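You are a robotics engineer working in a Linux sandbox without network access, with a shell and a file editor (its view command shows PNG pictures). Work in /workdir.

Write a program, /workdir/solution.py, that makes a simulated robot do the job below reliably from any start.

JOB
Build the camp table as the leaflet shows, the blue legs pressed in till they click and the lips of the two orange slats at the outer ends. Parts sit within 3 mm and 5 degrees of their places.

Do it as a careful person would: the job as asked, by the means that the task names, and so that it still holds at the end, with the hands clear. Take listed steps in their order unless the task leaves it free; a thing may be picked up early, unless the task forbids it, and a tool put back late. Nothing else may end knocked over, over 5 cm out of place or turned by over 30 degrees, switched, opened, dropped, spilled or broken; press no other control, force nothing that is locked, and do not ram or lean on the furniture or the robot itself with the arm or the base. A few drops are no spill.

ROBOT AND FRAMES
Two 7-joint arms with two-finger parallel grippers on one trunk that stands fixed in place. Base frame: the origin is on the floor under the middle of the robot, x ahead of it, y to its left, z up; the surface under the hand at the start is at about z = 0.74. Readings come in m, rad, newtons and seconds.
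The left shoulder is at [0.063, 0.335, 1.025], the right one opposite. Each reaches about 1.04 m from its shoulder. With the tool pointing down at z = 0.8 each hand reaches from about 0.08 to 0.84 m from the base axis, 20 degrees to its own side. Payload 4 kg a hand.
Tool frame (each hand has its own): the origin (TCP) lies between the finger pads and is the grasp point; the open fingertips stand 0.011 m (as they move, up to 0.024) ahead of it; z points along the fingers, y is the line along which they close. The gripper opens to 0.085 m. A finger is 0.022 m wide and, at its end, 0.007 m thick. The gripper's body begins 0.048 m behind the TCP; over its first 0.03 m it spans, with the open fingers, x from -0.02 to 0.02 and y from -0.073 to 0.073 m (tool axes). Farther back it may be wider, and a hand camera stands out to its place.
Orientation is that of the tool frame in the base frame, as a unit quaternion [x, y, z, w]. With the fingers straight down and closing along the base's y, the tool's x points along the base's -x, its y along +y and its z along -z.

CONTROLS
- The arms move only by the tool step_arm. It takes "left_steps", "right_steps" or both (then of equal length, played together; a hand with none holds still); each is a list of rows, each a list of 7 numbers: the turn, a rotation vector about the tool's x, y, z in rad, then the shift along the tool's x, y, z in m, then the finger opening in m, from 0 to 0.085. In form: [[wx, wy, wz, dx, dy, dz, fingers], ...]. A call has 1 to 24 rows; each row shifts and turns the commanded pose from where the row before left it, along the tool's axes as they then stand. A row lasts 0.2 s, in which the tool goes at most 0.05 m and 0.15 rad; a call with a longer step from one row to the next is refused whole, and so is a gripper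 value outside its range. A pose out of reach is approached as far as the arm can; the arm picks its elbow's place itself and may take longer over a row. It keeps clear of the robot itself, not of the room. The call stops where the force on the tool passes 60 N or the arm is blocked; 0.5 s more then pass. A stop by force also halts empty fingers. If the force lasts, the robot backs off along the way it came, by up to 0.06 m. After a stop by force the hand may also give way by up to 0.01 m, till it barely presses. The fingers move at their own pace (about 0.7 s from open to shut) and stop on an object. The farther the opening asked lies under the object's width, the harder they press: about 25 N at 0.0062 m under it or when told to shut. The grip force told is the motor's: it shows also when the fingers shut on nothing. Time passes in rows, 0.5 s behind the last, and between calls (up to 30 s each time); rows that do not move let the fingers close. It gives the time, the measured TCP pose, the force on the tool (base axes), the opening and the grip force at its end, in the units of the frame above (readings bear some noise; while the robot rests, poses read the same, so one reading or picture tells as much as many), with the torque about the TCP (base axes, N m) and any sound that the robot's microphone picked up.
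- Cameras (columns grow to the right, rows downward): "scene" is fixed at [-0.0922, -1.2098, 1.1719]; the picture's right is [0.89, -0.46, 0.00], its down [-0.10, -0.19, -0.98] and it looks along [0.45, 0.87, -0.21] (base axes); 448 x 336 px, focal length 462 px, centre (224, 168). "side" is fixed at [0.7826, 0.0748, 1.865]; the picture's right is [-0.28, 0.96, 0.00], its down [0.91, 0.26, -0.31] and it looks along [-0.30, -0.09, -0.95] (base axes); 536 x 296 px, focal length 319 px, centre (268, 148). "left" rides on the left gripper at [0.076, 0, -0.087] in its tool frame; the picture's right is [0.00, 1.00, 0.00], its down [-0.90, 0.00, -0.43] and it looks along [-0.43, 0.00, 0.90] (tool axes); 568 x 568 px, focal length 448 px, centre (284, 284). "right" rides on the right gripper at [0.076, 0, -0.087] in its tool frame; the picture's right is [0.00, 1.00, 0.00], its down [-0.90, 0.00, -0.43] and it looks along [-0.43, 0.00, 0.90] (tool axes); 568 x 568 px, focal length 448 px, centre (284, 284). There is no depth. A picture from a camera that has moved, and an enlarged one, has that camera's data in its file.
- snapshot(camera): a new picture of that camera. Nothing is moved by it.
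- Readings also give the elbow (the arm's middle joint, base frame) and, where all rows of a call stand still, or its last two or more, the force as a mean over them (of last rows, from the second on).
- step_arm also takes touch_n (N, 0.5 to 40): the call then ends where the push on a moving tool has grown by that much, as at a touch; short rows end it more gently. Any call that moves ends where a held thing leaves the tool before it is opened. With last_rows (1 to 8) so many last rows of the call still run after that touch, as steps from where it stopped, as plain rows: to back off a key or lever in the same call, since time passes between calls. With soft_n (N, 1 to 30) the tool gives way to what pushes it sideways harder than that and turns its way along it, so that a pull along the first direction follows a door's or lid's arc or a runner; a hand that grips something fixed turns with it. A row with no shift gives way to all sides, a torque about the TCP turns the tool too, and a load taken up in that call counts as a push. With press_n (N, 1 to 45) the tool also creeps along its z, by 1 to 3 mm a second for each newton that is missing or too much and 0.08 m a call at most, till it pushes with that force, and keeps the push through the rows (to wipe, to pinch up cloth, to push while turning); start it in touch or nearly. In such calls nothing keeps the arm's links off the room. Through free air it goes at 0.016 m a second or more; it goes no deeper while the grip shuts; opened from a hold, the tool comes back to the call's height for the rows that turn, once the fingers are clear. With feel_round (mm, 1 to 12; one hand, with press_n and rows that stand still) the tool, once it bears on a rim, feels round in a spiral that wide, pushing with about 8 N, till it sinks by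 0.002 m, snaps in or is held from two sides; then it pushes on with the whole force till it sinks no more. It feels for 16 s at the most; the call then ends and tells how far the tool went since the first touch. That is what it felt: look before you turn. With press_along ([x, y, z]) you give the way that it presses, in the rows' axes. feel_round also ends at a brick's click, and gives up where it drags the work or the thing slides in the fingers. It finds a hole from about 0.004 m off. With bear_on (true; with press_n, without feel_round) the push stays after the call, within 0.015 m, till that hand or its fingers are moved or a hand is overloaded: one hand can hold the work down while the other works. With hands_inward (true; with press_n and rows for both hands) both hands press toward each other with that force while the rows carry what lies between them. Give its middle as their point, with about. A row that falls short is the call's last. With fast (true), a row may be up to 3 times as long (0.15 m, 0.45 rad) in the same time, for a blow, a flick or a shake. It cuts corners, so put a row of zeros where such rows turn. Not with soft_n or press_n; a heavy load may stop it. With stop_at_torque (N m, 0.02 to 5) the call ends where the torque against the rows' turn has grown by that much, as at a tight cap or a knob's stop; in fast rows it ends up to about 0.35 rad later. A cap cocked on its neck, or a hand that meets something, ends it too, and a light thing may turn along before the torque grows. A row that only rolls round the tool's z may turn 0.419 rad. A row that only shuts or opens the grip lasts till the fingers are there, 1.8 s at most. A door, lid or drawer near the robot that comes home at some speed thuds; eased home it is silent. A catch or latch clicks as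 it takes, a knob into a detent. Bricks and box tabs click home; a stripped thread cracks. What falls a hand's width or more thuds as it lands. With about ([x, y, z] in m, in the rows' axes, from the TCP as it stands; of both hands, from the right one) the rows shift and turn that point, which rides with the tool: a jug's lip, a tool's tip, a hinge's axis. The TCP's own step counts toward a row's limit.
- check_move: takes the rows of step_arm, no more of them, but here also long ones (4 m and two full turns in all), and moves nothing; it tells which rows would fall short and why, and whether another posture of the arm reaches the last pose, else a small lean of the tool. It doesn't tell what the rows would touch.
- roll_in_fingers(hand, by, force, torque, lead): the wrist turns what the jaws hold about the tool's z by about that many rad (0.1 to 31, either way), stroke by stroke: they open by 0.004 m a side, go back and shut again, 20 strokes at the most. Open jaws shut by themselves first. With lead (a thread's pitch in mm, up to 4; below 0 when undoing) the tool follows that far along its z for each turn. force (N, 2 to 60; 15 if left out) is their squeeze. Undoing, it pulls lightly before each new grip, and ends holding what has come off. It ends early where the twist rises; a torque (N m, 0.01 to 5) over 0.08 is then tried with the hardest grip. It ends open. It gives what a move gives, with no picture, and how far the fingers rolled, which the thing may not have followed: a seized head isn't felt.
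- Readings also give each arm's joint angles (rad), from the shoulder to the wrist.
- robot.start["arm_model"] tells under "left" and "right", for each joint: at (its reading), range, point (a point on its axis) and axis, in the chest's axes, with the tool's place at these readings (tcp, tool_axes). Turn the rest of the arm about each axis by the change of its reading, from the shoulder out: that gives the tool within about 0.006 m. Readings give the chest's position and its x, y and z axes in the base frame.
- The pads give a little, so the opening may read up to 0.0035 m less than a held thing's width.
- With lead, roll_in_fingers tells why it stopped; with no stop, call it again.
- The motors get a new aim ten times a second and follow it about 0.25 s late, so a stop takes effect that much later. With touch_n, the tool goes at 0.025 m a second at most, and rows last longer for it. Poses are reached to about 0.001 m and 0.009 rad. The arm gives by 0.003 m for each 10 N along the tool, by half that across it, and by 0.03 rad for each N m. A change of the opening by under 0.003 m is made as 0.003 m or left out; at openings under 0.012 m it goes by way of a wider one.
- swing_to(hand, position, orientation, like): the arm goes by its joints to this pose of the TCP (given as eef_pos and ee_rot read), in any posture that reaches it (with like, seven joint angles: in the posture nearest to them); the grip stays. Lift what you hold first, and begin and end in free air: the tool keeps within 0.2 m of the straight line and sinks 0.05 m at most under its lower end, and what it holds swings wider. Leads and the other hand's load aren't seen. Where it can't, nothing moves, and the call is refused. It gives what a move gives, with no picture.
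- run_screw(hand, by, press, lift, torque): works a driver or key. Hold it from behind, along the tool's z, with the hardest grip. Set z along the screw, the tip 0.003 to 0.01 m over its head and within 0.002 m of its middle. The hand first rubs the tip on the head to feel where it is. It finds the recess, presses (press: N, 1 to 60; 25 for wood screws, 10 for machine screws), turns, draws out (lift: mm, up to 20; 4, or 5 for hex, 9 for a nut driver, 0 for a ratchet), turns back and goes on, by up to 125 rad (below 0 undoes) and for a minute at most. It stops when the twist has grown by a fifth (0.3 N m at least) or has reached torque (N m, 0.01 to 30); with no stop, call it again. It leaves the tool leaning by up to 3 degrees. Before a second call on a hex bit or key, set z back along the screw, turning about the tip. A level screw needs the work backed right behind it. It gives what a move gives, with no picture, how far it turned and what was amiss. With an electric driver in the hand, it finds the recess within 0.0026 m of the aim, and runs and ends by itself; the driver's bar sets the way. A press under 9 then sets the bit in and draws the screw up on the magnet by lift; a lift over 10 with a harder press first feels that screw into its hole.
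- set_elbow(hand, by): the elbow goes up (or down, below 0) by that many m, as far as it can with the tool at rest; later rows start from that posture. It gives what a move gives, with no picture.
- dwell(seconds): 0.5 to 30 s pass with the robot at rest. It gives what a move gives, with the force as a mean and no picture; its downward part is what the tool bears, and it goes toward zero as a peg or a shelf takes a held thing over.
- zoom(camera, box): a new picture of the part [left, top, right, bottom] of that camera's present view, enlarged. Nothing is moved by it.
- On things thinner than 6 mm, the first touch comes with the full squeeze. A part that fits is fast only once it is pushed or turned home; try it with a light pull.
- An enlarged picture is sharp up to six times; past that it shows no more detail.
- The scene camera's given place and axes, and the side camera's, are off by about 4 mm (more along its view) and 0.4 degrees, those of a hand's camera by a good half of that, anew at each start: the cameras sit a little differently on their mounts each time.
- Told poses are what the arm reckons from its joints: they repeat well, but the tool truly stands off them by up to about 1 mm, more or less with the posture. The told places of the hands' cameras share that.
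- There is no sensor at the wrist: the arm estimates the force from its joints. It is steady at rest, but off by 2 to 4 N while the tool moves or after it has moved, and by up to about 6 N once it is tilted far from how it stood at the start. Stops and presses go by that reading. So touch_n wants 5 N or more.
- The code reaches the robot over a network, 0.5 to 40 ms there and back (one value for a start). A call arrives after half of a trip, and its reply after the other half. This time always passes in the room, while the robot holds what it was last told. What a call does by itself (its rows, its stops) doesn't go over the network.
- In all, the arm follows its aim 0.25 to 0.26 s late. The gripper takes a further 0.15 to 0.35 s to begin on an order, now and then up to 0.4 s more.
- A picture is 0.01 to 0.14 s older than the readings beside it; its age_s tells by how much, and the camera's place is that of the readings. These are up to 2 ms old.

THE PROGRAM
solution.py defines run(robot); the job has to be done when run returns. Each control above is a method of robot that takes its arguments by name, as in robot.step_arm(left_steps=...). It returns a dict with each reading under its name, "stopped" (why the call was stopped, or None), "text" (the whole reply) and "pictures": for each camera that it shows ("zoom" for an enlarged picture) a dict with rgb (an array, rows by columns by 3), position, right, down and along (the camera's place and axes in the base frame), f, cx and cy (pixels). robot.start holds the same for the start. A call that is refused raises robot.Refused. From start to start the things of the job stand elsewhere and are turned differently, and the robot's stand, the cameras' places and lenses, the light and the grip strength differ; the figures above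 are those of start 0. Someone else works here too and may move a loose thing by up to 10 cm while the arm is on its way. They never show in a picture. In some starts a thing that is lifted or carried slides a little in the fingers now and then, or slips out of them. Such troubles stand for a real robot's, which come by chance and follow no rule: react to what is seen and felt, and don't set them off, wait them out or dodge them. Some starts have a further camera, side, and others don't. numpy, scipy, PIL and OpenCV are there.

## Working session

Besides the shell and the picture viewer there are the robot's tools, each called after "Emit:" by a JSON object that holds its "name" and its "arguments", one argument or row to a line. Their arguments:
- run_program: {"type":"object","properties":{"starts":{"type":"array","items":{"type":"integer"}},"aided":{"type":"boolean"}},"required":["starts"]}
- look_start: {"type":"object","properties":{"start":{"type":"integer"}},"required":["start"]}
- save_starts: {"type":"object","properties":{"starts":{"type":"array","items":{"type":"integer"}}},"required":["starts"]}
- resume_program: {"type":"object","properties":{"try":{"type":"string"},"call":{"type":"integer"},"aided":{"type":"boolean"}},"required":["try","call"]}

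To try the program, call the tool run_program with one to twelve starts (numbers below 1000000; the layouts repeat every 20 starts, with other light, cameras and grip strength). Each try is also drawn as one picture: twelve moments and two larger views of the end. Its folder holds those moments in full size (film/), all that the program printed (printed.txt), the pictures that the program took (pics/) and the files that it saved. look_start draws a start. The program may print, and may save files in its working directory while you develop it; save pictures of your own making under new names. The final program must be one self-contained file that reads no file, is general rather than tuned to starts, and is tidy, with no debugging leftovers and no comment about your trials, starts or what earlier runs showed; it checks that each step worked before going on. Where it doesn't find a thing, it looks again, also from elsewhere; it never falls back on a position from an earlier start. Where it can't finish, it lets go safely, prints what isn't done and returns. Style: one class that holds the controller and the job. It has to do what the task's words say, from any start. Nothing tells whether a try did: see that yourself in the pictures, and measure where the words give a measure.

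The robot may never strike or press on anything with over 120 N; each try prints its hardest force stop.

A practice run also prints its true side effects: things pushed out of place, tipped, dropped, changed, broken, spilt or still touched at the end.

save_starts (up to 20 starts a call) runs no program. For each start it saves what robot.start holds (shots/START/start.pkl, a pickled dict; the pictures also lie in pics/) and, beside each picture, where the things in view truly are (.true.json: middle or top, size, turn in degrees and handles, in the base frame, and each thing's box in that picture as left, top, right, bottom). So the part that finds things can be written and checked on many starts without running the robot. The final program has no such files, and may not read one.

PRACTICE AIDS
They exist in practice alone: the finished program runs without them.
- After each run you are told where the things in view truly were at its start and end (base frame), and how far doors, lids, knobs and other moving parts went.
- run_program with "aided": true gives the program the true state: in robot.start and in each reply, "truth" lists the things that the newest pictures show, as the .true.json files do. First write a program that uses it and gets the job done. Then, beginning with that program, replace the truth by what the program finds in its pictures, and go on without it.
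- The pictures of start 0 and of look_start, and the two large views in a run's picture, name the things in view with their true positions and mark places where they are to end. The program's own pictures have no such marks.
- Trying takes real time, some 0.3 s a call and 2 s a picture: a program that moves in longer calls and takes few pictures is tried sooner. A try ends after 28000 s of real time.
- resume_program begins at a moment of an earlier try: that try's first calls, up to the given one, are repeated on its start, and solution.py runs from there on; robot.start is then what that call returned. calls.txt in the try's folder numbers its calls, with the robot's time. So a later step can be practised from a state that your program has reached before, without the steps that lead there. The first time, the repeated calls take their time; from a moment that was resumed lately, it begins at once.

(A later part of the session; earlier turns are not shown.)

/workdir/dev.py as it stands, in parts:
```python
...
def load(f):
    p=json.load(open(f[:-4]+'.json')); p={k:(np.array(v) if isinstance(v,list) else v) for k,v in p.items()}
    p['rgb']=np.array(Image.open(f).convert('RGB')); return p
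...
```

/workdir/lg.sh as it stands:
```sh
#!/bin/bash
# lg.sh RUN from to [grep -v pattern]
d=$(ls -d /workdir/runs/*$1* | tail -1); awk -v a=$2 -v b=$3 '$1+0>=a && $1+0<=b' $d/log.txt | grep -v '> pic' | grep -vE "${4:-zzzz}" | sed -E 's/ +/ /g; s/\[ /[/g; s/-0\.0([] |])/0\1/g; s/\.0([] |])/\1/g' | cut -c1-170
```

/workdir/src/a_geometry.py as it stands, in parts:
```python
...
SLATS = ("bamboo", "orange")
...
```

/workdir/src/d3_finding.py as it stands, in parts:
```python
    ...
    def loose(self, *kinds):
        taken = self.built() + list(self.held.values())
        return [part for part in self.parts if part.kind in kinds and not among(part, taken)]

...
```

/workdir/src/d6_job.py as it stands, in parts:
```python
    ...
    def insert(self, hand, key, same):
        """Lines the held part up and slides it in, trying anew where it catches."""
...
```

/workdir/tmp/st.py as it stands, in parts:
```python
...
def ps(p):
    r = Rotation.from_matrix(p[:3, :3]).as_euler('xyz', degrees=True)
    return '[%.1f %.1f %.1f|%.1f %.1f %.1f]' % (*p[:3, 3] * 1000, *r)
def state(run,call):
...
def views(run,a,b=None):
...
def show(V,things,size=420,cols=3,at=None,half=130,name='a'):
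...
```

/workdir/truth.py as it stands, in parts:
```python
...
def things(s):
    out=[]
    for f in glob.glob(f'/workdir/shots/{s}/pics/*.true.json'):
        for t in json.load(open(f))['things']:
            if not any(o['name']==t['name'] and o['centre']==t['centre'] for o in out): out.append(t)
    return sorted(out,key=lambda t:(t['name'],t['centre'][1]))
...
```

```bash
cd /workdir; ./lg.sh 023_start126 95 165 'sfit|weight'
```

```text
 95 > l 5 [527.8 211 906.4|179.8 0 1.7] F [-2.4 0.9 -0.4] w 60 q7 -0.45 
 97 fit spine v2 [531.6 104.9 767.2|0 0 91.3] d [2.1 -3.6 -0. ] 0.5 n795 s0.45 
 97 fit spine v2 [531.6 104.9 767.2|0 0 91.3] d [0. -0. -0.] 0 n795 s0.45 
 97 fit skid v2 [529.7 210.5 767.3|0.1 0.1 -178.5] d [1.3 -0.8 0.5] 0.5 n932 s0.53 
 97 fill (skid,-1) t=195 clock=168
 98 > l 10 [360 521.1 1019.5|179.5 -0.2 17.1] F [0. 0. -2.1] w 60 q7 0.27 
 98 take right skid[786.3 -209.3 761|-8.1 7.2 -59] way[-42.9 0 15.2|180 42 180]38 
 99 > r 24 [731.9 -122.6 871.1|-170.2 34.4 127.2] F [2.2 1.2 0.2] w 38 q7 1.59 
 100 > r 1 [731.8 -122.4 871.4|-170.2 34.4 127.2] F [2.2 1.3 0.2] w 38 q7 1.59 
 102 fit skid v1 [788.9 -210.4 763.1|-11.3 6.9 -58.9] d [2.6 -1.1 2.1] 3.2 n539 s0.53 
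 103 > r 2 [746.4 -160.6 815.5|-166.5 34.1 130.2] F [2. 0.2 0.6] w 38 q7 1.63 
 105 fit skid v1 [788.8 -210.4 763.5|-10.4 6.9 -59] d [-0.1 0. 0.5] 0.9 n393 s0.50 
 105 fit skid v2 [788.6 -210 763.6|-10.9 7 -59] d [-0.2 0.4 0.1] 0.5 n929 s0.51 
 105 fit skid v2 [788.5 -209.9 763.7|-10.9 7 -59] d [-0.1 0.1 0.1] 0 n930 s0.51 
 105 fit skid v2 [789.9 -211.5 763.9|83.1 6.2 -59] d [1.2 -1.5 0.3] 4.1 n909 s0.36 
 105 fit skid v2 [790.4 -212.3 763.5|-96.9 6.1 -59] d [1.8 -2.2 -0.1] 4.1 n985 s0.39 
 106 > r 1 [762.7 -157.3 810.2|-167.4 34.2 129.3] F [1.4 1.1 0.9] w 38 q7 1.75 
 107 > r 4 [770.2 -173.5 784.5|-167.3 34.3 129.3] F [1.8 2.7 0.3] w 38 q7 1.74 
 108 > r 1 [770.1 -174.4 784.8|-167.3 34.3 129.3] F [2.3 2. 3.1] w 17.9 q7 1.73 
 108 take = True
 109 > r 3 [770.1 -173.6 813.7|-167.2 34.1 129.5] F [1.5 0.4 -2.8] w 17.9 q7 1.78 
 109 insert right (skid,-1) [0 0 0|0 0 0] 
 109 line_up right (skid,-1) [0 0 0|0 0 0] [0.6 -28. -0. ] 
 110 > r 16 [491.6 -28.7 847.1|179.8 42.1 -178.8] F [0.3 1.5 1. ] w 17.9 q7 0.46 
 111 > r 2 [492.6 -29.1 807.5|179.8 42.1 -178.8] F [1.1 1.6 1.3] w 17.9 q7 0.22 
 113 fit skid v1 [535.6 -27.8 791.9|0.1 -0.2 1] d [-0.6 -0.2 -1.4] 0.3 n215 s0.54 
 113 fit spine+1 v1 [535.8 107.5 767.2|0 0 90.4] d [4.2 2.6 0. ] 0.9 n255 s0.52 
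 113 fit spine v1 [535.9 107.5 767.2|0 0 90.3] d [0.1 -0. -0. ] 0.1 n255 s0.52 
 114 > r 3 [495.3 -25.6 810.3|179.8 41.9 -179.4] F [0.7 0.3 0.7] w 17.9 q7 0.26 
 115 > r 1 [495.2 -25.1 790|179.8 42.1 -179.4] F [1.1 1. 0.5] w 17.9 q7 0.15 
 116 > r 2 [495.1 -25.7 784|179.7 42.1 -179.5] F [1.8 2. 4.9] w 17.9 q7 0.13 
 117 > r 1 [495.2 -25.7 783|179.8 42.1 -179.4] F [1. 2.5 2.3] w 22 q7 0.13 
 118 > r 1 [495.2 -25.6 783|179.8 42.1 -179.4] F [0.9 2.5 2.3] w 17.9 q7 0.12 
 119 > r 1 [495.2 -25.6 783|179.7 42.1 -179.5] F [0.8 2.3 4.4] w 17.9 q7 0.12 
 121 fit skid v1 [534.2 -24.7 751|1.3 12.6 0.5] d [-3.9 0. -16.1] 12.8 n182 s0.63 
 121 fit spine+1 v2 [536.2 107.5 767.2|0 0 90.1] d [0.3 0. -0. ] 0.1 n379 s0.50 
 121 fit spine v2 [536.2 107.5 767.2|0 0 90.1] d [0. -0. -0.] 0 n379 s0.50 
 122 > r 1 [497.6 -26.8 782.9|179.7 42.1 -179.5] F [-0.1 1.7 3.9] w 17.9 q7 0.12 
 124 fit skid v1 [536.7 -26 750.9|1.6 12.6 0.6] d [0.1 0. -0.1] 0.3 n182 s0.63 
 124 fit spine+1 v2 [536.3 107.4 767.2|0 0 90.1] d [0.1 -0. -0. ] 0 n375 s0.51 
 124 fit spine v2 [536.3 107.4 767.2|0 0 90.1] d [0. -0. -0.] 0 n375 s0.51 
 124 feed right [-22.5 999.7 0. ] 0.013 0.017 
 125 > r 5 [497.7 -14.1 783|179.7 42.1 -179.5] F [2.2 -1.2 6.1] w 17.9 q7 0.17 
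 126 > r 5 [497.8 3.6 783|179.8 42.1 -179.6] F [0.7 -1.5 5.7] w 17.9 q7 0.27 
 126 feed = True
 127 > r 1 [497.8 3.6 783|179.8 42.1 -179.4] F [0.8 -1.5 5.5] w 17.9 q7 0.27 
 127 let_go right 
 128 > r 1 [497.7 3.2 781.9|179.8 42.1 -179.4] F [0.6 1.6 1.6] w 28.1 q7 0.26 
 129 > r 2 [470.7 2.8 812.2|179.8 42.1 -179.6] F [1.2 1.4 0.9] w 28.1 q7 0.41 
 129 confirm right skid[536.3 4 750.3|1.5 12.7 0.5] (skid,-1) 
 130 > r 1 [450.6 3.1 834|179.7 42.1 -179.5] F [1.3 1.9 1.4] w 60 q7 0.58 
 133 > r 10 [536.3 3.8 890.1|179.9 -0.1 150.8] F [0. 0. 0.2] w 60 q7 1.83 
 135 fit spine+1 v2 [533.5 131.9 767.2|0 0 90.6] d [-2.8 24.5 0. ] 0.5 n775 s0.48 
 135 fit spine v2 [533.5 131.9 767.2|0 0 90.6] d [-0. 0. 0.] 0 n775 s0.48 
 135 fit skid v2 [532.7 237.6 767.2|0 0 0.8] d [0. 0. 0.] 0 n0 s0.00 BAD
 135 fit skid v2 [536.3 1.4 752.1|0.7 11.9 -1.6] d [0.1 -2.6 1.8] 2.2 n881 s0.31 
 135 SETBACK the skid does not sit in its place
 135 withdraw 
 136 > r 1 [536.4 3.7 890|179.9 0 150.8] F [0.2 0.3 0.3] w 60 q7 1.83 
 137 > r 3 [536.9 3.9 930.4|179.8 -0.1 150.3] F [-0.6 0.3 0.8] w 60 q7 1.83 
 137 review 
 138 > r 24 [425.8 -75.9 1010.4|-179.9 -25.1 -0.6] F [-0.1 0.1 0.5] w 84.7 q7 -1.03 
 141 > r 4 [565.1 -75.1 1011.4|180 -25 -0.3] F [0.5 1.1 0.8] w 84.7 q7 -0.65 
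 144 > r 5 [567.3 84.1 1011.5|180 -25 -0.3] F [0.8 0.3 1.8] w 84.7 q7 -0.85 
 147 > r 4 [427 85.7 1010.7|180 -25 -0.3] F [0.2 1.2 0. ] w 84.7 q7 -1.13 
 150 > r 16 [357.9 -518.9 1020.7|-179.9 -0.1 -17.1] F [0.7 -2. 0.6] w 84.7 q7 0.49 
 151 > l 12 [424.6 52.7 1007.5|-179.7 -25 -0.2] F [-2.1 -0.6 -0.4] w 84.7 q7 -1.34 
 155 > l 4 [563.2 51.9 1007.8|-179.7 -25 -0.2] F [-1.2 0.8 1.6] w 84.7 q7 -1.10 
 158 > l 5 [564 211.2 1008.3|-179.7 -25 -0.2] F [-2. -1.8 0.1] w 84.7 q7 -0.74 
 161 > l 4 [423.7 212 1007.8|-179.7 -25.3 -0.2] F [-0.5 0.8 1. ] w 84.7 q7 -0.65 
 163 take_stock 8 items 
 163 fit spine+1 v8 [531.3 129.8 767.2|0 0 90.5] d [-2.2 -2.1 -0. ] 0.1 n6561 s0.50 
 163 fit spine v8 [531.3 130.5 767.2|0 0 90.4] d [0. 0.7 -0. ] 0 n3814 s0.55 
 163 fit skid v8 [530.5 235.3 767.2|0 0 0.6] d [-0.2 -0.2 -0. ] 0.1 n2690 s0.46 
 163 find_parts 8 items 
 163 check_built 8 items 
 163 fit skid v8 [530.5 235.4 767|0.2 0.2 0.6] d [0. 0.1 -0.2] 0.3 n2693 s0.46 
 163 check_loose 8 items 
 163 fit orange v8 [563.8 -219 769.2|0.4 0.2 -178.6] d [-0.6 -0.3 0.1] 0.3 n549 s0.73 
 163 fit orange v8 [553.2 299.3 768.7|-0.2 0 -178.6] d [-0.2 0.1 -1.5] 0.4 n1093 s0.49 
 163 fit bamboo v8 [562.7 -150.7 769.5|-0.1 0.2 1.2] d [-0.3 -0.1 0.6] 0.3 n972 s0.67 
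 163 fit bamboo v8 [561.2 -82.8 769.2|-0.2 0.1 1.2] d [-0.4 0.1 0.3] 0.1 n1195 s0.72 
 163 fit bamboo v8 [550 435.2 768.9|0.2 0.2 1.5] d [-0.3 0.4 -0.5] 0.3 n178 s0.79 
 163 fit bamboo v8 [551.6 367.3 768.8|0.1 0.1 1.4] d [-0.2 0.4 -0.5] 0.1 n358 s0.79 
 163 fit bamboo v8 [548.7 503 769.2|0.4 0 1.3] d [0. 0. 0.] 0 n0 s0.00 BAD
 163 fit leg v8 [645.5 -290 765.7|-0.1 -0.1 0] d [0. 0. 0.] 0 n0 s0.00 BAD
 163 fit leg v8 [535.3 -292.3 765.5|0 0.1 0] d [0. 0. 0.] 0 n0 s0.00 BAD
 163 fit leg v8 [480.3 -293.3 765.4|0.1 0.2 0] d [0. 0. 0.] 0 n0 s0.00 BAD
 163 fit leg v8 [589.2 -291.7 765.5|-0.5 0.9 0] d [0. 0. 0.] 0 n0 s0.00 BAD
 163 fit rail v8 [742.4 102.5 763.5|0.9 0 -88.7] d [-0.3 0.2 -0.1] 0.4 n2262 s0.65 
 163 fit rail v8 [692.4 101.3 763.6|0.8 0 -88.7] d [-0.4 0.2 -0.2] 0.6 n2299 s0.65 
 163 fit skid v8 [538.4 3.6 767.5|-1 0 0.3] d [2.1 2.2 15.4] 12.2 n3930 s0.52 
 163 check_loose = False
 163 orange[563.8 -219 769.2|0.4 0.2 -178.6] orange[553.2 299.3 768.7|-0.2 0 -178.6] bamboo[562.7 -150.7 769.5|-0.1 0.2 1.2] bamboo[561.2 -82.8 769.2|-0.2 0.1 1.2] bamboo
 163 mat [598 99.4 755.2|0 0 1.2] ['[823.5 129.8 740|0 0 -3.1]']
 163 finish_started 
 163 fill (skid,-1) t=266 clock=260
 163 shift_aside orange[553.2 299.3 768.7|-0.2 0 -178.6] 
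 163 take left orange[553.2 299.3 768.7|-0.2 0 -178.6] way[0 0 21.5|180 0 180]58 
 164 > l 5 [553.1 298.6 897.4|-179.7 0.2 1.4] F [-0.6 -0.1 -0.1] w 58.1 q7 -0.46 
```

```bash
cd /workdir/tmp; cat > drift.py <<'E'
import sys,pickle,glob; sys.path.insert(0,'/workdir')
import numpy as np
from scipy.spatial.transform import Rotation as R
np.set_printoptions(suppress=True,precision=1,linewidth=200)
d=sorted(glob.glob('/workdir/runs/*%s*'%sys.argv[1]))[-1]; H=sys.argv[2]
rec=[r for r in pickle.load(open(d+'/rec.pkl','rb')) if not isinstance(r[2],str)]
def T(r,h):
    p=np.eye(4); p[:3,3]=r[h+'_eef_pos']; p[:3,:3]=R.from_quat(r[h+'_ee_rot']).as_matrix(); return p
aim=T(rec[0][2],H); last=np.zeros(3); ev=[]; moved=False
for n,(name,k,r) in enumerate(rec):
    if name=='step_arm' and H+'_steps' in k:
        moved=True
        for row in k[H+'_steps']:
            s=np.eye(4); s[:3,:3]=R.from_rotvec(row[:3]).as_matrix(); s[:3,3]=row[3:6]; aim=aim@s
        if r['stopped'] or 'out of reach' in r['text']: aim=T(r,H); ev.append('stop%d'%n)
        elif 'touch_n' in k: ev.append('t%d'%n)
    if name=='swing_to' and k['hand']==H:
        aim=np.eye(4); aim[:3,3]=k['position']; aim[:3,:3]=R.from_quat(k['orientation']).as_matrix(); ev.append('swing%d'%n)
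    if name=='set_elbow' and k['hand']==H: ev.append('elbow%d'%n)
    if name=='dwell' and moved:
        t=T(r,H); e=(t-aim)[:3,3]*1000; moved=False
        print(n,e,np.degrees(R.from_matrix(t[:3,:3]@aim[:3,:3].T).as_rotvec()),' '.join(ev)); ev=[]
E
python drift.py 023_start119 left | awk 'NR%2==0 || /stop|swing|elbow/' | head -70
```

```text
5 [ 0.5 -0.8  0.8] [-0.2 -0.  -0.1] swing2
21 [ 0.  -0.7  0.3] [ 0.2 -0.1 -0.2] 
27 [-0.2  1.   0.4] [ 0.1  0.  -0.1] 
33 [ 0.5 -1.1  0.2] [ 0.1  0.  -0.1] 
116 [-0.1  0.6  0.7] [-0.   0.1 -0. ] 
127 [-0.5 -0.5  0.1] [ 0.1 -0.   0.2] t122
135 [-0.3 -0.3  2.4] [-0.1  0.1  0. ] elbow129 t131
138 [ 0.3 -1.   2.5] [-0.1  0.1  0. ] 
149 [-1.1 -0.1 -0.3] [-0.1 -0.1  0. ] 
230 [-0.5 -0.2  0.3] [ 0.   0.1 -0.2] 
241 [ 0.6 -1.   0.6] [ 0.1  0.3 -0.4] t236
248 [ 0.1 -1.  -0.5] [-0.   0.2 -0.1] 
254 [-0.2 -0.8 -0.4] [-0.1  0.  -0.1] 
355 [ 0.7 -1.3  0.3] [0.1 0.1 0.1] 
366 [ 0.9 -0.6 -0.4] [ 0.2 -0.1 -0.2] t361 elbow364
373 [ 0.5 -1.   0.2] [ 0.1 -0.2 -0.3] 
385 [ 1.1 -1.   0.1] [-0.1  0.1 -0.3] 
391 [ 0.7 -0.5 -0.1] [-0.1  0.1  0. ] 
401 [ 0.8 -0.9 -0.6] [-0.   0.2 -0.2] t397
408 [ 0.7 -1.1 -0.3] [ 0.1  0.1 -0.2] 
424 [ 1.2 -0.5 -0.1] [-0.1 -0.2 -0.2] t418
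430 [ 0.9 -0.5 -0.2] [-0.1 -0.2 -0.2] 
440 [ 1.9 -0.1 -0.2] [ 0.2  0.2 -0.1] t436
447 [ 2.  -0.8  0.1] [-0.2 -0.1 -0.1] 
463 [ 1.8 -0.5 -0. ] [-0.1 -0.2 -0. ] t457
469 [ 1.6 -0.8 -0.5] [-0.  -0.2 -0.1] 
479 [ 1.9  0.1 -0.2] [-0.3 -0.1 -0. ] t475
486 [ 1.7 -1.3 -0.2] [ 0. -0.  0.] 
502 [ 1.7 -1.2 -0.3] [ 0.3 -0.1  0.1] t496
508 [ 2.  -0.6  1.2] [-0.1 -0.1  0.1] 
518 [ 1.5 -0.9 -0.2] [-0.2  0.1  0.1] t514
525 [ 1.5 -1.1  0.1] [-0.   0.1  0.1] 
541 [ 1.8 -1.4 -0.7] [-0.  -0.1  0.1] t535
547 [ 1.9 -1.  -0.8] [-0.2 -0.3  0. ] 
557 [ 1.9 -0.1 -0.1] [-0.1 -0.2  0.1] t553
564 [ 2.  -0.8 -0.2] [0.1 0.  0.1] 
570 [ 2.  -0.5 -0.1] [0.1 0.  0.1] 
587 [ 2.  -0.6 -0.2] [ 0.1 -0.2  0.1] t581
595 [ 2.5 -1.8  0.1] [-0.1 -0.1  0.1] 
639 [ 1.5 -0.2 -0. ] [ 0.1 -0.2 -0.1] 
649 [ 3.4 -1.6  0.4] [0.1 0.1 0. ] t643
679 [ 2.  -0.4 -0.1] [ 0.1 -0.2 -0.1] 
690 [ 1.6 -1.1 -0.3] [ 0.1 -0.4 -0.2] 
697 [ 2.2 -0.4 -0.1] [-0.1  0.  -0. ] 
712 [ 2.  -0.8 -0.2] [ 0.  -0.1 -0.1] 
718 [ 1.8 -0.5 -0.4] [ 0.2 -0.2 -0.2] 
724 [ 2.8 -0.2 -0.4] [ 0.2 -0.1 -0.3] 
```

```bash
cd /workdir; ls runs/021_start3 runs/021_start3/pics | head -40; ./lg.sh 021_start3 0 9999 'sfit|weight|> ' | head -30
```

```text
runs/021_start3:
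pics

runs/021_start3/pics:
000_left.json
000_left.png
000_right.json
000_right.png
000_scene.json
000_scene.png
000_side.json
000_side.pngawk: fatal: cannot open file `/workdir/runs/021_start3/log.txt' for reading: No such file or directory
```

View /workdir/runs/021_start3/pics/000_side.png

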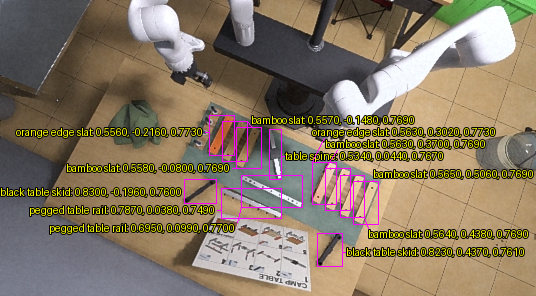

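```bash
cd /workdir; cat dry.py; cat truth.py; python - <<'E'
from truth import *
for s in range(20):
    print(s,[ (round(t['middle'][0],3),round(t['middle'][1],3),round(t['middle'][2],3),round(t.get('turn',0))) if isinstance(t,dict) and 'middle' in t else t for n,t in (things(s).items() if isinstance(things(s),dict) else [(x.get('name'),x) for x in things(s)]) if 'rail' in str(n)])
E
```

```text
"""dry.py layouts: kinematic dry run without vision, to check the planning"""
import sys,pickle
sys.path.insert(0,'/workdir')
from vt import *
exec(open('/workdir/devtail.py').read())
LEAF=pickle.load(open('/workdir/tmp/leaf.pkl','rb'))
class Dry:
    class Refused(Exception): pass
    def __init__(s,L):
        s.start=pickle.load(open('/workdir/shots/%d/start.pkl'%L,'rb')); s.r={k:v for k,v in s.start.items() if k!='pictures'}; s.width=dict.fromkeys(HANDS,0.); s.P={}; s.bad=[]
        for h in HANDS: s.put(h,pointing_down((.4,.3 if h=='left' else -.3,1.1),0))
    def put(s,h,p):
        s.P[h]=p; s.r[h+'_eef_pos']=p[:3,3].tolist(); s.r[h+'_ee_rot']=Rotation.from_matrix(p[:3,:3]).as_quat().tolist()
    def swing_to(s,hand,position,orientation,like):
        p=shift(*position); p[:3,:3]=Rotation.from_quat(orientation).as_matrix(); s.put(hand,p); return dict(s.r,stopped=None)
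    def dwell(s,seconds): s.r['clock']+=seconds; return dict(s.r,stopped=None,text='')
    def step_arm(s,**k):
        b=DEV.b
        for h in HANDS:
            rows=k.get(h+'_steps',[]); assert len(rows)<=24
            for r in rows:
                assert np.linalg.norm(r[:3])<=.15 and np.linalg.norm(r[3:6])<=.05,r
                p=s.P[h]@nudge([*r[3:6],*r[:3]]); s.put(h,p); s.r[h+'_opening']=max(r[6],s.width[h] if r[6]==0 else 0)
                if strain(b.shoulder[h],p)==np.inf: s.bad.append(DEV.n+1); log('INF',h,ps(p),'span %.3f'%np.linalg.norm(wrist(p)-b.shoulder[h]))
                c=clearance(apply(p,hand_shape(round(s.r[h+'_opening']*1000)).skin),[t for t in b.obstacles(h) if t is not s.target])
                if c<-0.0005: s.bad.append(-DEV.n-1); log('HIT',h,ps(p),c)
            s.r['clock']+=.2*len(rows)+.5*bool(rows)
        return dict(s.r,stopped=None,heard='snap',text='')
def dry(L):
    R=Dry(L); R.target=None; T=TableBuilder
    def explore(b):
        b.table=.74; b.parts=true_parts('start%d'%L); m,b.fixtures=LEAF[L]; b.fixtures=[body(LEAFLET,b.fixtures)]
        b.mat=body(make_shape([block(166,440,(-15,0))],spacing=1),m); rel=b.relief([])
        for p in b.parts:
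            if p.kind=='orange' and p.pose[1,1]>0: p.pose=p.pose@HALF_TURN
            if p.kind in('skid','rail') and p.tilt>0: p.pose=b.resting(p.kind,level(p.pose),turn('x',np.pi/2*(p.tilt>45)),rel)
            if p.kind in('leg','bamboo','orange'): b.fixtures.append(body(CUP if p.kind=='leg' else RACK,shift(*p.pose[:2,3],.755)@turn('z',heading(m))))
        b.choose_site()
    def look(b,h):
        R.dwell(.5)
        p=b.held[h]
        if p: p.pose=b.tool(h)@p.grip
        return SimpleNamespace(tool=b.tool(h))
    T.explore=explore; T.look=look; T.review=lambda b,**k:None; T.mend_posture=lambda *a:None; T.snapshot=lambda *a:None; T.calibrate=lambda *a:None; T.view_from=lambda *a:None; T.turn_right_side_up=lambda *a:None
    T.measure=lambda b,things,*a,**k: SimpleNamespace(poses=[t.pose for t in things],good=True,evidence=1,count=500,share=.6)
    if not hasattr(T,'_take'): T._take=T.take; T._letgo=T.let_go
    def take(b,h,p,w): R.width[h]=w.width; R.target=p; return T._take(b,h,p,w)
    def let_go(b,h,*a): R.width[h]=0; return T._letgo(b,h,*a)
    T.bear_down=lambda *a,**k:True; T.take=take; T.let_go=let_go; T.PATIENCE=0
    DEV.n=0; DEV.depth=0; DEV.t0=t=time.time(); print(L,end=' '); run(R,'/workdir/tmp/dry%d.txt'%L); print('   calls',DEV.n,'clock %.0f'%R.r['clock'],'t %.0f'%(time.time()-t),'bad',sorted(set(R.bad)))
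for L in sys.argv[1:] or range(20): dry(int(L))
import json,glob,pickle
def things(s):
    out=[]
    for f in glob.glob(f'/workdir/shots/{s}/pics/*.true.json'):
        for t in json.load(open(f))['things']:
            if not any(o['name']==t['name'] and o['centre']==t['centre'] for o in out): out.append(t)
    return sorted(out,key=lambda t:(t['name'],t['centre'][1]))
if __name__=='__main__':
  for s in range(20):
    st=pickle.load(open(f'shots/{s}/start.pkl','rb'))
    print('==',s,st['left_eef_pos'],st['right_eef_pos'],st['chest position'],list(st['pictures']))
    for t in things(s):
        print('   ',t['name'],t['centre'],t['yaw'],t['tilt'],t['foot_top_z'], t['size'] if s==0 else '', {k:v for k,v in t.items() if k not in('name','centre','yaw','tilt','foot_top_z','size','box')} or '')
0 [{'name': 'pegged table rail', 'centre': [0.561, -0.023, 0.77], 'size': [0.292, 0.018, 0.03], 'yaw': -94.0, 'tilt': 0, 'foot_top_z': [0.755, 0.785], 'box': [219, 165, 298, 198]}, {'name': 'pegged table rail', 'centre': [0.618, -0.018, 0.77], 'size': [0.292, 0.018, 0.03], 'yaw': -88.0, 'tilt': 0, 'foot_top_z': [0.755, 0.785], 'box': [213, 184, 297, 210]}]
1 [{'name': 'pegged table rail', 'centre': [0.699, 0.006, 0.77], 'size': [0.292, 0.018, 0.03], 'yaw': -90.0, 'tilt': 0, 'foot_top_z': [0.755, 0.785], 'box': [213, 129, 284, 166]}, {'name': 'pegged table rail', 'centre': [0.749, 0.006, 0.77], 'size': [0.292, 0.018, 0.03], 'yaw': -90.0, 'tilt': 0, 'foot_top_z': [0.755, 0.785], 'box': [208, 118, 278, 155]}]
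2 [{'name': 'pegged table rail', 'centre': [0.586, 0.013, 0.77], 'size': [0.292, 0.018, 0.03], 'yaw': -90.0, 'tilt': 0, 'foot_top_z': [0.755, 0.785], 'box': [191, 118, 291, 131]}, {'name': 'pegged table rail', 'centre': [0.636, 0.014, 0.77], 'size': [0.292, 0.018, 0.03], 'yaw': -90.0, 'tilt': 0, 'foot_top_z': [0.755, 0.785], 'box': [225, 103, 290, 114]}]
3 [{'name': 'pegged table rail', 'centre': [0.787, 0.038, 0.749], 'size': [0.292, 0.018, 0.03], 'yaw': 91.0, 'tilt': 90, 'foot_top_z': [0.74, 0.758], 'box': [221, 188, 281, 218]}, {'name': 'pegged table rail', 'centre': [0.695, 0.099, 0.77], 'size': [0.292, 0.018, 0.03], 'yaw': -91.0, 'tilt': 0, 'foot_top_z': [0.755, 0.785], 'box': [241, 175, 302, 207]}]
4 [{'name': 'pegged table rail', 'centre': [0.66, -0.072, 0.77], 'size': [0.292, 0.018, 0.03], 'yaw': -90.0, 'tilt': 0, 'foot_top_z': [0.755, 0.785], 'box': [201, 121, 262, 171]}, {'name': 'pegged table rail', 'centre': [0.71, -0.072, 0.77], 'size': [0.292, 0.018, 0.03], 'yaw': -90.0, 'tilt': 0, 'foot_top_z': [0.755, 0.785], 'box': [193, 113, 254, 162]}]
5 [{'name': 'pegged table rail', 'centre': [0.603, 0.09, 0.77], 'size': [0.292, 0.018, 0.03], 'yaw': -90.0, 'tilt': 0, 'foot_top_z': [0.755, 0.785], 'box': [250, 191, 332, 210]}, {'name': 'pegged table rail', 'centre': [0.653, 0.09, 0.77], 'size': [0.292, 0.018, 0.03], 'yaw': -90.0, 'tilt': 0, 'foot_top_z': [0.755, 0.785], 'box': [252, 205, 334, 224]}]
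6 [{'name': 'pegged table rail', 'centre': [0.693, 0.102, 0.77], 'size': [0.292, 0.018, 0.03], 'yaw': -89.0, 'tilt': 0, 'foot_top_z': [0.755, 0.785], 'box': [222, 122, 231, 191]}, {'name': 'pegged table rail', 'centre': [0.743, 0.103, 0.77], 'size': [0.292, 0.018, 0.03], 'yaw': -89.0, 'tilt': 0, 'foot_top_z': [0.755, 0.785], 'box': [210, 123, 219, 192]}]
7 [{'name': 'pegged table rail', 'centre': [0.593, 0.018, 0.77], 'size': [0.292, 0.018, 0.03], 'yaw': -92.0, 'tilt': 0, 'foot_top_z': [0.755, 0.785], 'box': [237, 77, 334, 109]}, {'name': 'pegged table rail', 'centre': [0.543, 0.019, 0.77], 'size': [0.292, 0.018, 0.03], 'yaw': -92.0, 'tilt': 0, 'foot_top_z': [0.755, 0.785], 'box': [232, 91, 330, 124]}]
8 [{'name': 'pegged table rail', 'centre': [0.504, -0.057, 0.77], 'size': [0.292, 0.018, 0.03], 'yaw': -90.0, 'tilt': 0, 'foot_top_z': [0.755, 0.785], 'box': [201, 111, 302, 124]}, {'name': 'pegged table rail', 'centre': [0.539, -0.045, 0.77], 'size': [0.292, 0.018, 0.03], 'yaw': 89.0, 'tilt': 0, 'foot_top_z': [0.755, 0.785], 'box': [197, 100, 297, 111]}]
9 [{'name': 'pegged table rail', 'centre': [0.55, 0.044, 0.77], 'size': [0.292, 0.018, 0.03], 'yaw': -92.0, 'tilt': 0, 'foot_top_z': [0.755, 0.785], 'box': [200, 125, 297, 135]}, {'name': 'pegged table rail', 'centre': [0.5, 0.046, 0.77], 'size': [0.292, 0.018, 0.03], 'yaw': -92.0, 'tilt': 0, 'foot_top_z': [0.755, 0.785], 'box': [199, 140, 298, 149]}]
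10 [{'name': 'pegged table rail', 'centre': [0.738, -0.029, 0.77], 'size': [0.292, 0.018, 0.03], 'yaw': -92.0, 'tilt': 0, 'foot_top_z': [0.755, 0.785], 'box': [202, 78, 279, 97]}, {'name': 'pegged table rail', 'centre': [0.688, -0.027, 0.77], 'size': [0.292, 0.018, 0.03], 'yaw': -92.0, 'tilt': 0, 'foot_top_z': [0.755, 0.785], 'box': [200, 90, 277, 109]}]
11 [{'name': 'pegged table rail', 'centre': [0.713, 0.055, 0.77], 'size': [0.292, 0.018, 0.03], 'yaw': -90.0, 'tilt': 0, 'foot_top_z': [0.755, 0.785], 'box': [189, 119, 248, 169]}, {'name': 'pegged table rail', 'centre': [0.763, 0.055, 0.77], 'size': [0.292, 0.018, 0.03], 'yaw': -90.0, 'tilt': 0, 'foot_top_z': [0.755, 0.785], 'box': [181, 111, 240, 160]}]
12 [{'name': 'pegged table rail', 'centre': [0.651, -0.061, 0.77], 'size': [0.292, 0.018, 0.03], 'yaw': -92.0, 'tilt': 0, 'foot_top_z': [0.755, 0.785], 'box': [237, 224, 336, 235]}, {'name': 'pegged table rail', 'centre': [0.601, -0.059, 0.77], 'size': [0.292, 0.018, 0.03], 'yaw': -92.0, 'tilt': 0, 'foot_top_z': [0.755, 0.785], 'box': [237, 208, 334, 218]}]
13 [{'name': 'pegged table rail', 'centre': [0.653, 0.09, 0.77], 'size': [0.292, 0.018, 0.03], 'yaw': -90.0, 'tilt': 0, 'foot_top_z': [0.755, 0.785], 'box': [243, 145, 270, 207]}, {'name': 'pegged table rail', 'centre': [0.703, 0.09, 0.77], 'size': [0.292, 0.018, 0.03], 'yaw': -90.0, 'tilt': 0, 'foot_top_z': [0.755, 0.785], 'box': [233, 149, 260, 211]}]
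14 [{'name': 'pegged table rail', 'centre': [0.503, 0.04, 0.77], 'size': [0.292, 0.018, 0.03], 'yaw': -90.0, 'tilt': 0, 'foot_top_z': [0.755, 0.785], 'box': [189, 134, 287, 156]}, {'name': 'pegged table rail', 'centre': [0.553, 0.04, 0.77], 'size': [0.292, 0.018, 0.03], 'yaw': -90.0, 'tilt': 0, 'foot_top_z': [0.755, 0.785], 'box': [188, 120, 284, 141]}]
15 [{'name': 'pegged table rail', 'centre': [0.587, 0.007, 0.77], 'size': [0.292, 0.018, 0.03], 'yaw': -90.0, 'tilt': 0, 'foot_top_z': [0.755, 0.785], 'box': [241, 136, 259, 205]}, {'name': 'pegged table rail', 'centre': [0.637, 0.007, 0.77], 'size': [0.292, 0.018, 0.03], 'yaw': -90.0, 'tilt': 0, 'foot_top_z': [0.755, 0.785], 'box': [230, 138, 246, 208]}]
16 [{'name': 'pegged table rail', 'centre': [0.664, 0.086, 0.77], 'size': [0.292, 0.018, 0.03], 'yaw': -90.0, 'tilt': 0, 'foot_top_z': [0.755, 0.785], 'box': [212, 86, 295, 103]}, {'name': 'pegged table rail', 'centre': [0.714, 0.086, 0.77], 'size': [0.292, 0.018, 0.03], 'yaw': -90.0, 'tilt': 0, 'foot_top_z': [0.755, 0.785], 'box': [212, 72, 296, 89]}]
17 [{'name': 'pegged table rail', 'centre': [0.658, -0.004, 0.77], 'size': [0.292, 0.018, 0.03], 'yaw': 88.0, 'tilt': 0, 'foot_top_z': [0.755, 0.785], 'box': [226, 111, 232, 178]}, {'name': 'pegged table rail', 'centre': [0.603, 0.04, 0.77], 'size': [0.292, 0.018, 0.03], 'yaw': -90.0, 'tilt': 0, 'foot_top_z': [0.755, 0.785], 'box': [239, 120, 245, 188]}]
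18 [{'name': 'pegged table rail', 'centre': [0.699, -0.046, 0.77], 'size': [0.292, 0.018, 0.03], 'yaw': -90.0, 'tilt': 0, 'foot_top_z': [0.755, 0.785], 'box': [233, 154, 266, 209]}, {'name': 'pegged table rail', 'centre': [0.414, -0.033, 0.77], 'size': [0.292, 0.018, 0.03], 'yaw': -113.0, 'tilt': 0, 'foot_top_z': [0.755, 0.785], 'box': [294, 126, 309, 184]}]
19 [{'name': 'pegged table rail', 'centre': [0.492, -0.121, 0.77], 'size': [0.292, 0.018, 0.03], 'yaw': -91.0, 'tilt': 0, 'foot_top_z': [0.755, 0.785], 'box': [198, 143, 253, 181]}, {'name': 'pegged table rail', 'centre': [0.548, 0.133, 0.77], 'size': [0.292, 0.018, 0.03], 'yaw': -96.0, 'tilt': 0, 'foot_top_z': [0.755, 0.785], 'box': [239, 181, 294, 226]}]
```

```bash
cd /workdir; for s in 105 109 110; do echo == $s; ./lg.sh 022_start$s 0 9999 | grep -E 'SETBACK|DROP|END|SHORT|REFUSED'; done; cat q.sh
```

```text
== 105
 343 DROP bamboo row 3 of 9
 347 SETBACK the bamboo left the right hand
 422 DROP bamboo row 5 of 10
 426 SETBACK the bamboo left the left hand
 465 SETBACK the left hand missed the bamboo
 526 SETBACK the bamboo can't be taken where it lies
 594 SETBACK the left hand missed the bamboo
 666 SETBACK the left hand met something on its way to the orange
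 669 END t=1019
== 109
 142 DROP leg row 12 of 15
 146 SETBACK the leg left the right hand
 173 SETBACK the leg left the right hand
 247 DROP leg row 13 of 15
 251 SETBACK the leg left the right hand
 383 DROP leg row 2 of 25
 387 SETBACK the leg left the right hand
 522 SETBACK no loose leg is found
 608 SETBACK no loose leg is found
 697 SETBACK no loose leg is found
 785 SETBACK no loose leg is found
 875 SETBACK no loose leg is found
 876 END t=1389
== 110
 42 SETBACK the spine is no longer where it was
 433 DROP bamboo row 4 of 9
 437 SETBACK the bamboo left the right hand
 488 SETBACK the bamboo does not sit in its place
 513 SETBACK the rail does not sit in its place
 672 DROP bamboo row 3 of 10
 676 SETBACK the bamboo left the left hand
 749 DROP bamboo row 9 of 11
 753 SETBACK the bamboo left the left hand
 814 DROP bamboo row 2 of 10
 818 SETBACK the bamboo left the right hand
 899 SETBACK the bamboo left the left hand
 975 DROP orange row 1 of 29
 979 SETBACK the orange left the left hand
1015 SETBACK the left hand missed the orange
1042 SETBACK the orange can't be taken where it lies
1100 SETBACK the orange can't be taken where it lies
1160 SETBACK the orange can't be taken where it lies
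1161 END t=1483
#!/bin/bash
# q.sh RUN from to [more to drop]: log without quiet moves
/workdir/lg.sh $1 $2 $3 'sfit|weight| > . [0-9]+ .*F \[ ?-?[0-4]\.[0-9]? +-?[0-4]\.[0-9]? +-?[0-4]\.[0-9]? ?\]|check_|find_parts'"${4:+|$4}" | cut -c1-130
```

```bash
cd /workdir; ./lg.sh 022_start105 424 466 'sfit|weight| > . [0-9]+ .*w 8[45]' | grep -vE 'fit (leg|skid|spine|rail)' | cut -c1-150 | head -50; cd tmp; python - <<'E'
from st import *
b=state('022_start105',456); V=views('022_start105',426,466); print([v.n for v in V])
L=b.loose(*SLATS); print([p.kind+ps(p.pose) for p in L])
show(V[-6:],L,size=400,cols=3)
E
```

```text
 424 > l 1 [459.2 250.4 914.8|-180 0.2 0.2] F [0.8 3.5 -1.5] w 45.9 q7 -0.30 
 425 > l 1 [459.1 250.4 914.8|-180 0.2 0.2] F [0.8 3.5 -1.5] w 0 q7 -0.30 
 426 SETBACK the bamboo left the left hand
 426 withdraw 
 427 > l 1 [459.1 250.4 914.8|-180 0.2 0.2] F [0.8 3.4 -1.5] w 48.3 q7 -0.30 
 428 > l 3 [458.8 250.3 954.8|-180 0.1 0.2] F [0.7 1.1 -1.3] w 48.3 q7 -0.28 
 428 review 
 445 swing_to [1.19, 0.12, 0.14, 1.75, 0.41, 1.08, -1.22] left [84. 284. 1441.8]
 454 take_stock 8 items 
 454 find_parts 8 items 
 454 check_built 8 items 
 454 fit bamboo v8 [451.1 99.6 863.6|-0.2 0 0.7] d [0.2 0.1 0.3] 0.3 n1228 s0.80 
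 454 check_loose 8 items 
 454 fit orange v8 [468.2 -226.6 769.1|0.6 0 -179.9] d [0. 0. 0.] 0 n0 s0.00 BAD
 454 fit orange v8 [467.4 291.4 769.5|0.5 0 -179.9] d [0.1 -0.5 0.7] 0.5 n1989 s0.66 
 454 fit bamboo v8 [467.8 -159 769|0 0 0] d [-0. -0.5 -0.6] 0.2 n360 s0.76 
 454 fit bamboo v8 [467.3 427.4 768.9|-0.3 0 0.1] d [-0.1 0.3 -0.4] 0.1 n416 s0.82 
 454 fit bamboo v8 [467.2 495.6 768.6|0 -0.1 0] d [-0.1 0.1 -0.5] 0.2 n318 s0.87 
 454 fit bamboo v8 [458.8 335.3 769|-1.5 0 0.5] d [0. 0. -0.] 0 n1136 s0.79 
 454 check_loose = False
 454 orange[468.2 -226.6 769.1|0.6 0 -179.9] orange[467.4 291.4 769.5|0.5 0 -179.9] bamboo[467.8 -159 769|0 0 0] bamboo[467.3 427.4 768.9|-0.3 0 0.1] 
 454 mat [507.6 90.4 755.3|0 0 0.1] ['[733.5 71.9 740|0 0 -0.5]']
 454 finish_started 
 454 fill (bamboo,1) t=669 clock=597
 454 take left bamboo[458.8 335.3 769|-1.5 0 0.5] way[0 0 21.5|180 0 0]58 
 455 > l 6 [458.3 364.6 897.1|167.4 0 0.7] F [0.2 2.5 0.3] w 58.3 q7 0.68 
 457 fit bamboo v1 [459.1 335.7 769|-1.1 0.2 0.5] d [0.3 0.4 0. ] 0.4 n195 s0.79 
 458 > l 2 [459.2 348.8 829.3|167.8 0.4 0.2] F [0. 1.8 0.7] w 58.3 q7 0.76 
 460 fit bamboo v1 [459.1 335.7 768.8|-0.9 -0.3 0.6] d [-0. -0.1 -0.2] 0.5 n165 s0.61 
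 460 fit bamboo v2 [459.1 335.7 768.9|-0.6 -0.2 0.6] d [-0. 0. 0.1] 0.4 n360 s0.70 
 461 > l 1 [459 346.1 821.9|168.2 0 0.7] F [-0.7 2.7 0. ] w 58.3 q7 0.76 
 462 > l 4 [458.6 339.7 789.9|168.2 -0.1 0.8] F [-0.1 2.9 2.2] w 58.3 q7 0.81 
 463 > l 1 [460.9 343 798|168.2 -0.5 0.7] F [-1.8 2.1 4.2] w 0 q7 0.83 in row 1 (left hand): the held thing left the tool; the comman 
 465 > l 1 [461 342.9 798.1|168.2 -0.6 0.8] F [-0.5 1.4 -0.3] w 58.3 q7 0.82 
 465 SETBACK the left hand missed the bamboo
 465 withdraw 
 466 > l 1 [461 342.9 798.2|168.2 -0.6 0.8] F [-0.5 1.5 -0.3] w 58.3 q7 0.82 
[431, 434, 437, 440, 443, 448, 451, 454, 457, 460]
['orange[468.2 -226.6 769.1|0.6 0.0 -179.9]', 'orange[467.4 291.4 769.5|0.5 0.0 -179.9]', 'bamboo[467.8 -159.0 769.0|0.0 0.0 0.0]', 'bamboo[467.3 427.4 768.9|-0.3 0.0 0.1]', 'bamboo[467.2 495.6 768.6|0.0 -0.1 0.0]', 'bamboo[458.8 335.3 769.0|-1.5 -0.0 0.5]']
```

```bash
cd /workdir; ./lg.sh 022_start110 974 1016 'sfit| > . [0-9]+ .*w 8[45]' | grep -vE 'fit (leg|skid|spine|rail|bamboo)' | cut -c1-150 | head -40; cd tmp; python - <<'E'
from st import *
b=state('022_start110',1008); V=views('022_start110',980,1016); print([v.n for v in V])
L=b.loose(*SLATS); print([p.kind+ps(p.pose) for p in L])
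show(V[:8]+V[-2:],L,size=330,cols=4)
E
```

```text
 974 > l 1 [557 177.7 791|179.4 0.2 -1.7] F [2.7 1.6 0.3] w 38 q7 -0.76 
 974 take = True
 975 > l 3 [557.1 177.9 821.1|179.4 0.2 -1.6] F [0.3 1.7 -3.1] w 38 q7 -0.73 
 975 insert left (orange,3) [0 0 0|0 0 0] 
 975 line_up left (orange,3) [0 0 0|0 0 0] [0. 0. 18.] 
 975 DROP orange row 1 of 29
 976 > l 3 [557.3 177.4 920.9|179.5 0.2 -1.7] F [0.2 1. -1.3] w 46.5 q7 -0.67 thud
 977 > l 1 [557.3 177.4 921|179.4 0.2 -1.7] F [0.1 0.9 -1.4] w 46.5 q7 -0.67 
 978 > l 1 [557.3 177.4 921|179.4 0.2 -1.7] F [0.1 1. -1.4] w 0 q7 -0.67 
 979 SETBACK the orange left the left hand
 979 withdraw 
 980 > l 1 [557.3 177.5 921|179.4 0.2 -1.7] F [0.2 0.9 -1.3] w 48.1 q7 -0.67 
 981 > l 3 [557.1 177.7 960.6|179.4 0.2 -1.7] F [1.6 3. -3.8] w 48.1 q7 -0.63 
 981 review 
1005 take_stock 8 items 
1005 find_parts 8 items 
1005 weight 7 orange[672.3 469.8 758.3|152.6 0.5 179.8]
1005 check_built 8 items 
1005 check_loose 8 items 
1005 fit orange v8 [544.3 -340.4 769.1|0.6 0.1 178.4] d [0. 0. 0.] 0 n0 s0.00 BAD
1005 fit orange v8 [692.4 469.7 758.7|152.3 6.3 176.9] d [20.1 -0.1 0.4] 6.4 n283 s0.41 
1005 check_loose = False
1005 orange[544.3 -340.4 769.1|0.6 0.1 178.4] orange[672.3 469.8 758.3|152.6 0.5 179.8] missing []
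1005 mat [592.7 -24.5 755|0 0 -1.5] ['[831.5 -10.1 740|0 0 12.5]']
1005 finish_started 
1005 fill (orange,3) t=1312 clock=1327
1005 take left orange[672.3 469.8 758.3|152.6 0.5 179.8] way[-20 0 -21.5|0 0 -180]58 
1006 > l 12 [690.7 409.8 875|-152.5 -0.4 0] F [-0.6 1.1 -1.3] w 58 q7 -0.48 
1008 fit orange v1 [680.4 468.4 765.2|157.6 0 -180] d [8.1 -1.4 7. ] 5 n215 s0.36 
1009 > l 2 [699.8 444.7 821.7|-157.2 0.2 0.3] F [0.9 1.6 -0.5] w 58 q7 -0.41 
1011 fit orange v1 [680 468.4 777.7|157.4 -0.3 -179.6] d [-0.4 -0. 12.5] 0.5 n200 s0.33 
1011 fit orange v2 [680 468.3 777.9|157.8 -0.3 -179.6] d [0. -0.1 0.1] 0.4 n415 s0.16 BAD
1011 fit orange v2 [680 468.3 777.9|158.5 -0.3 -179.6] d [0.1 -0.2 0.2] 1.1 n415 s0.16 BAD
1011 fit orange v2 [681.6 467.8 766.5|-157.2 0.1 0.1] d [1.6 -0.6 -11.3] 0.5 n501 s0.23 BAD
1012 > l 1 [699.9 449 827.1|-157.2 0.2 0.7] F [1.4 1.9 -0.8] w 58 q7 -0.41 
1013 > l 4 [698.5 461.7 797.2|-157.2 0.2 0.7] F [-0.1 1.2 1.4] w 58 q7 -0.42 
1014 > l 1 [698.9 461.4 797.5|-157.2 0.2 0.7] F [-0.6 1.9 1. ] w 0 q7 -0.42 
1015 > l 1 [698.9 461.4 797.6|-157.2 0.2 0.7] F [-0.6 1.8 1. ] w 58.4 q7 -0.42 
1015 SETBACK the left hand missed the orange
1015 withdraw 
[984, 987, 990, 993, 996, 999, 1002, 1005, 1008, 1011]
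['orange[544.3 -340.4 769.1|0.6 0.1 178.4]', 'orange[672.3 469.8 758.3|152.6 0.5 179.8]']
```

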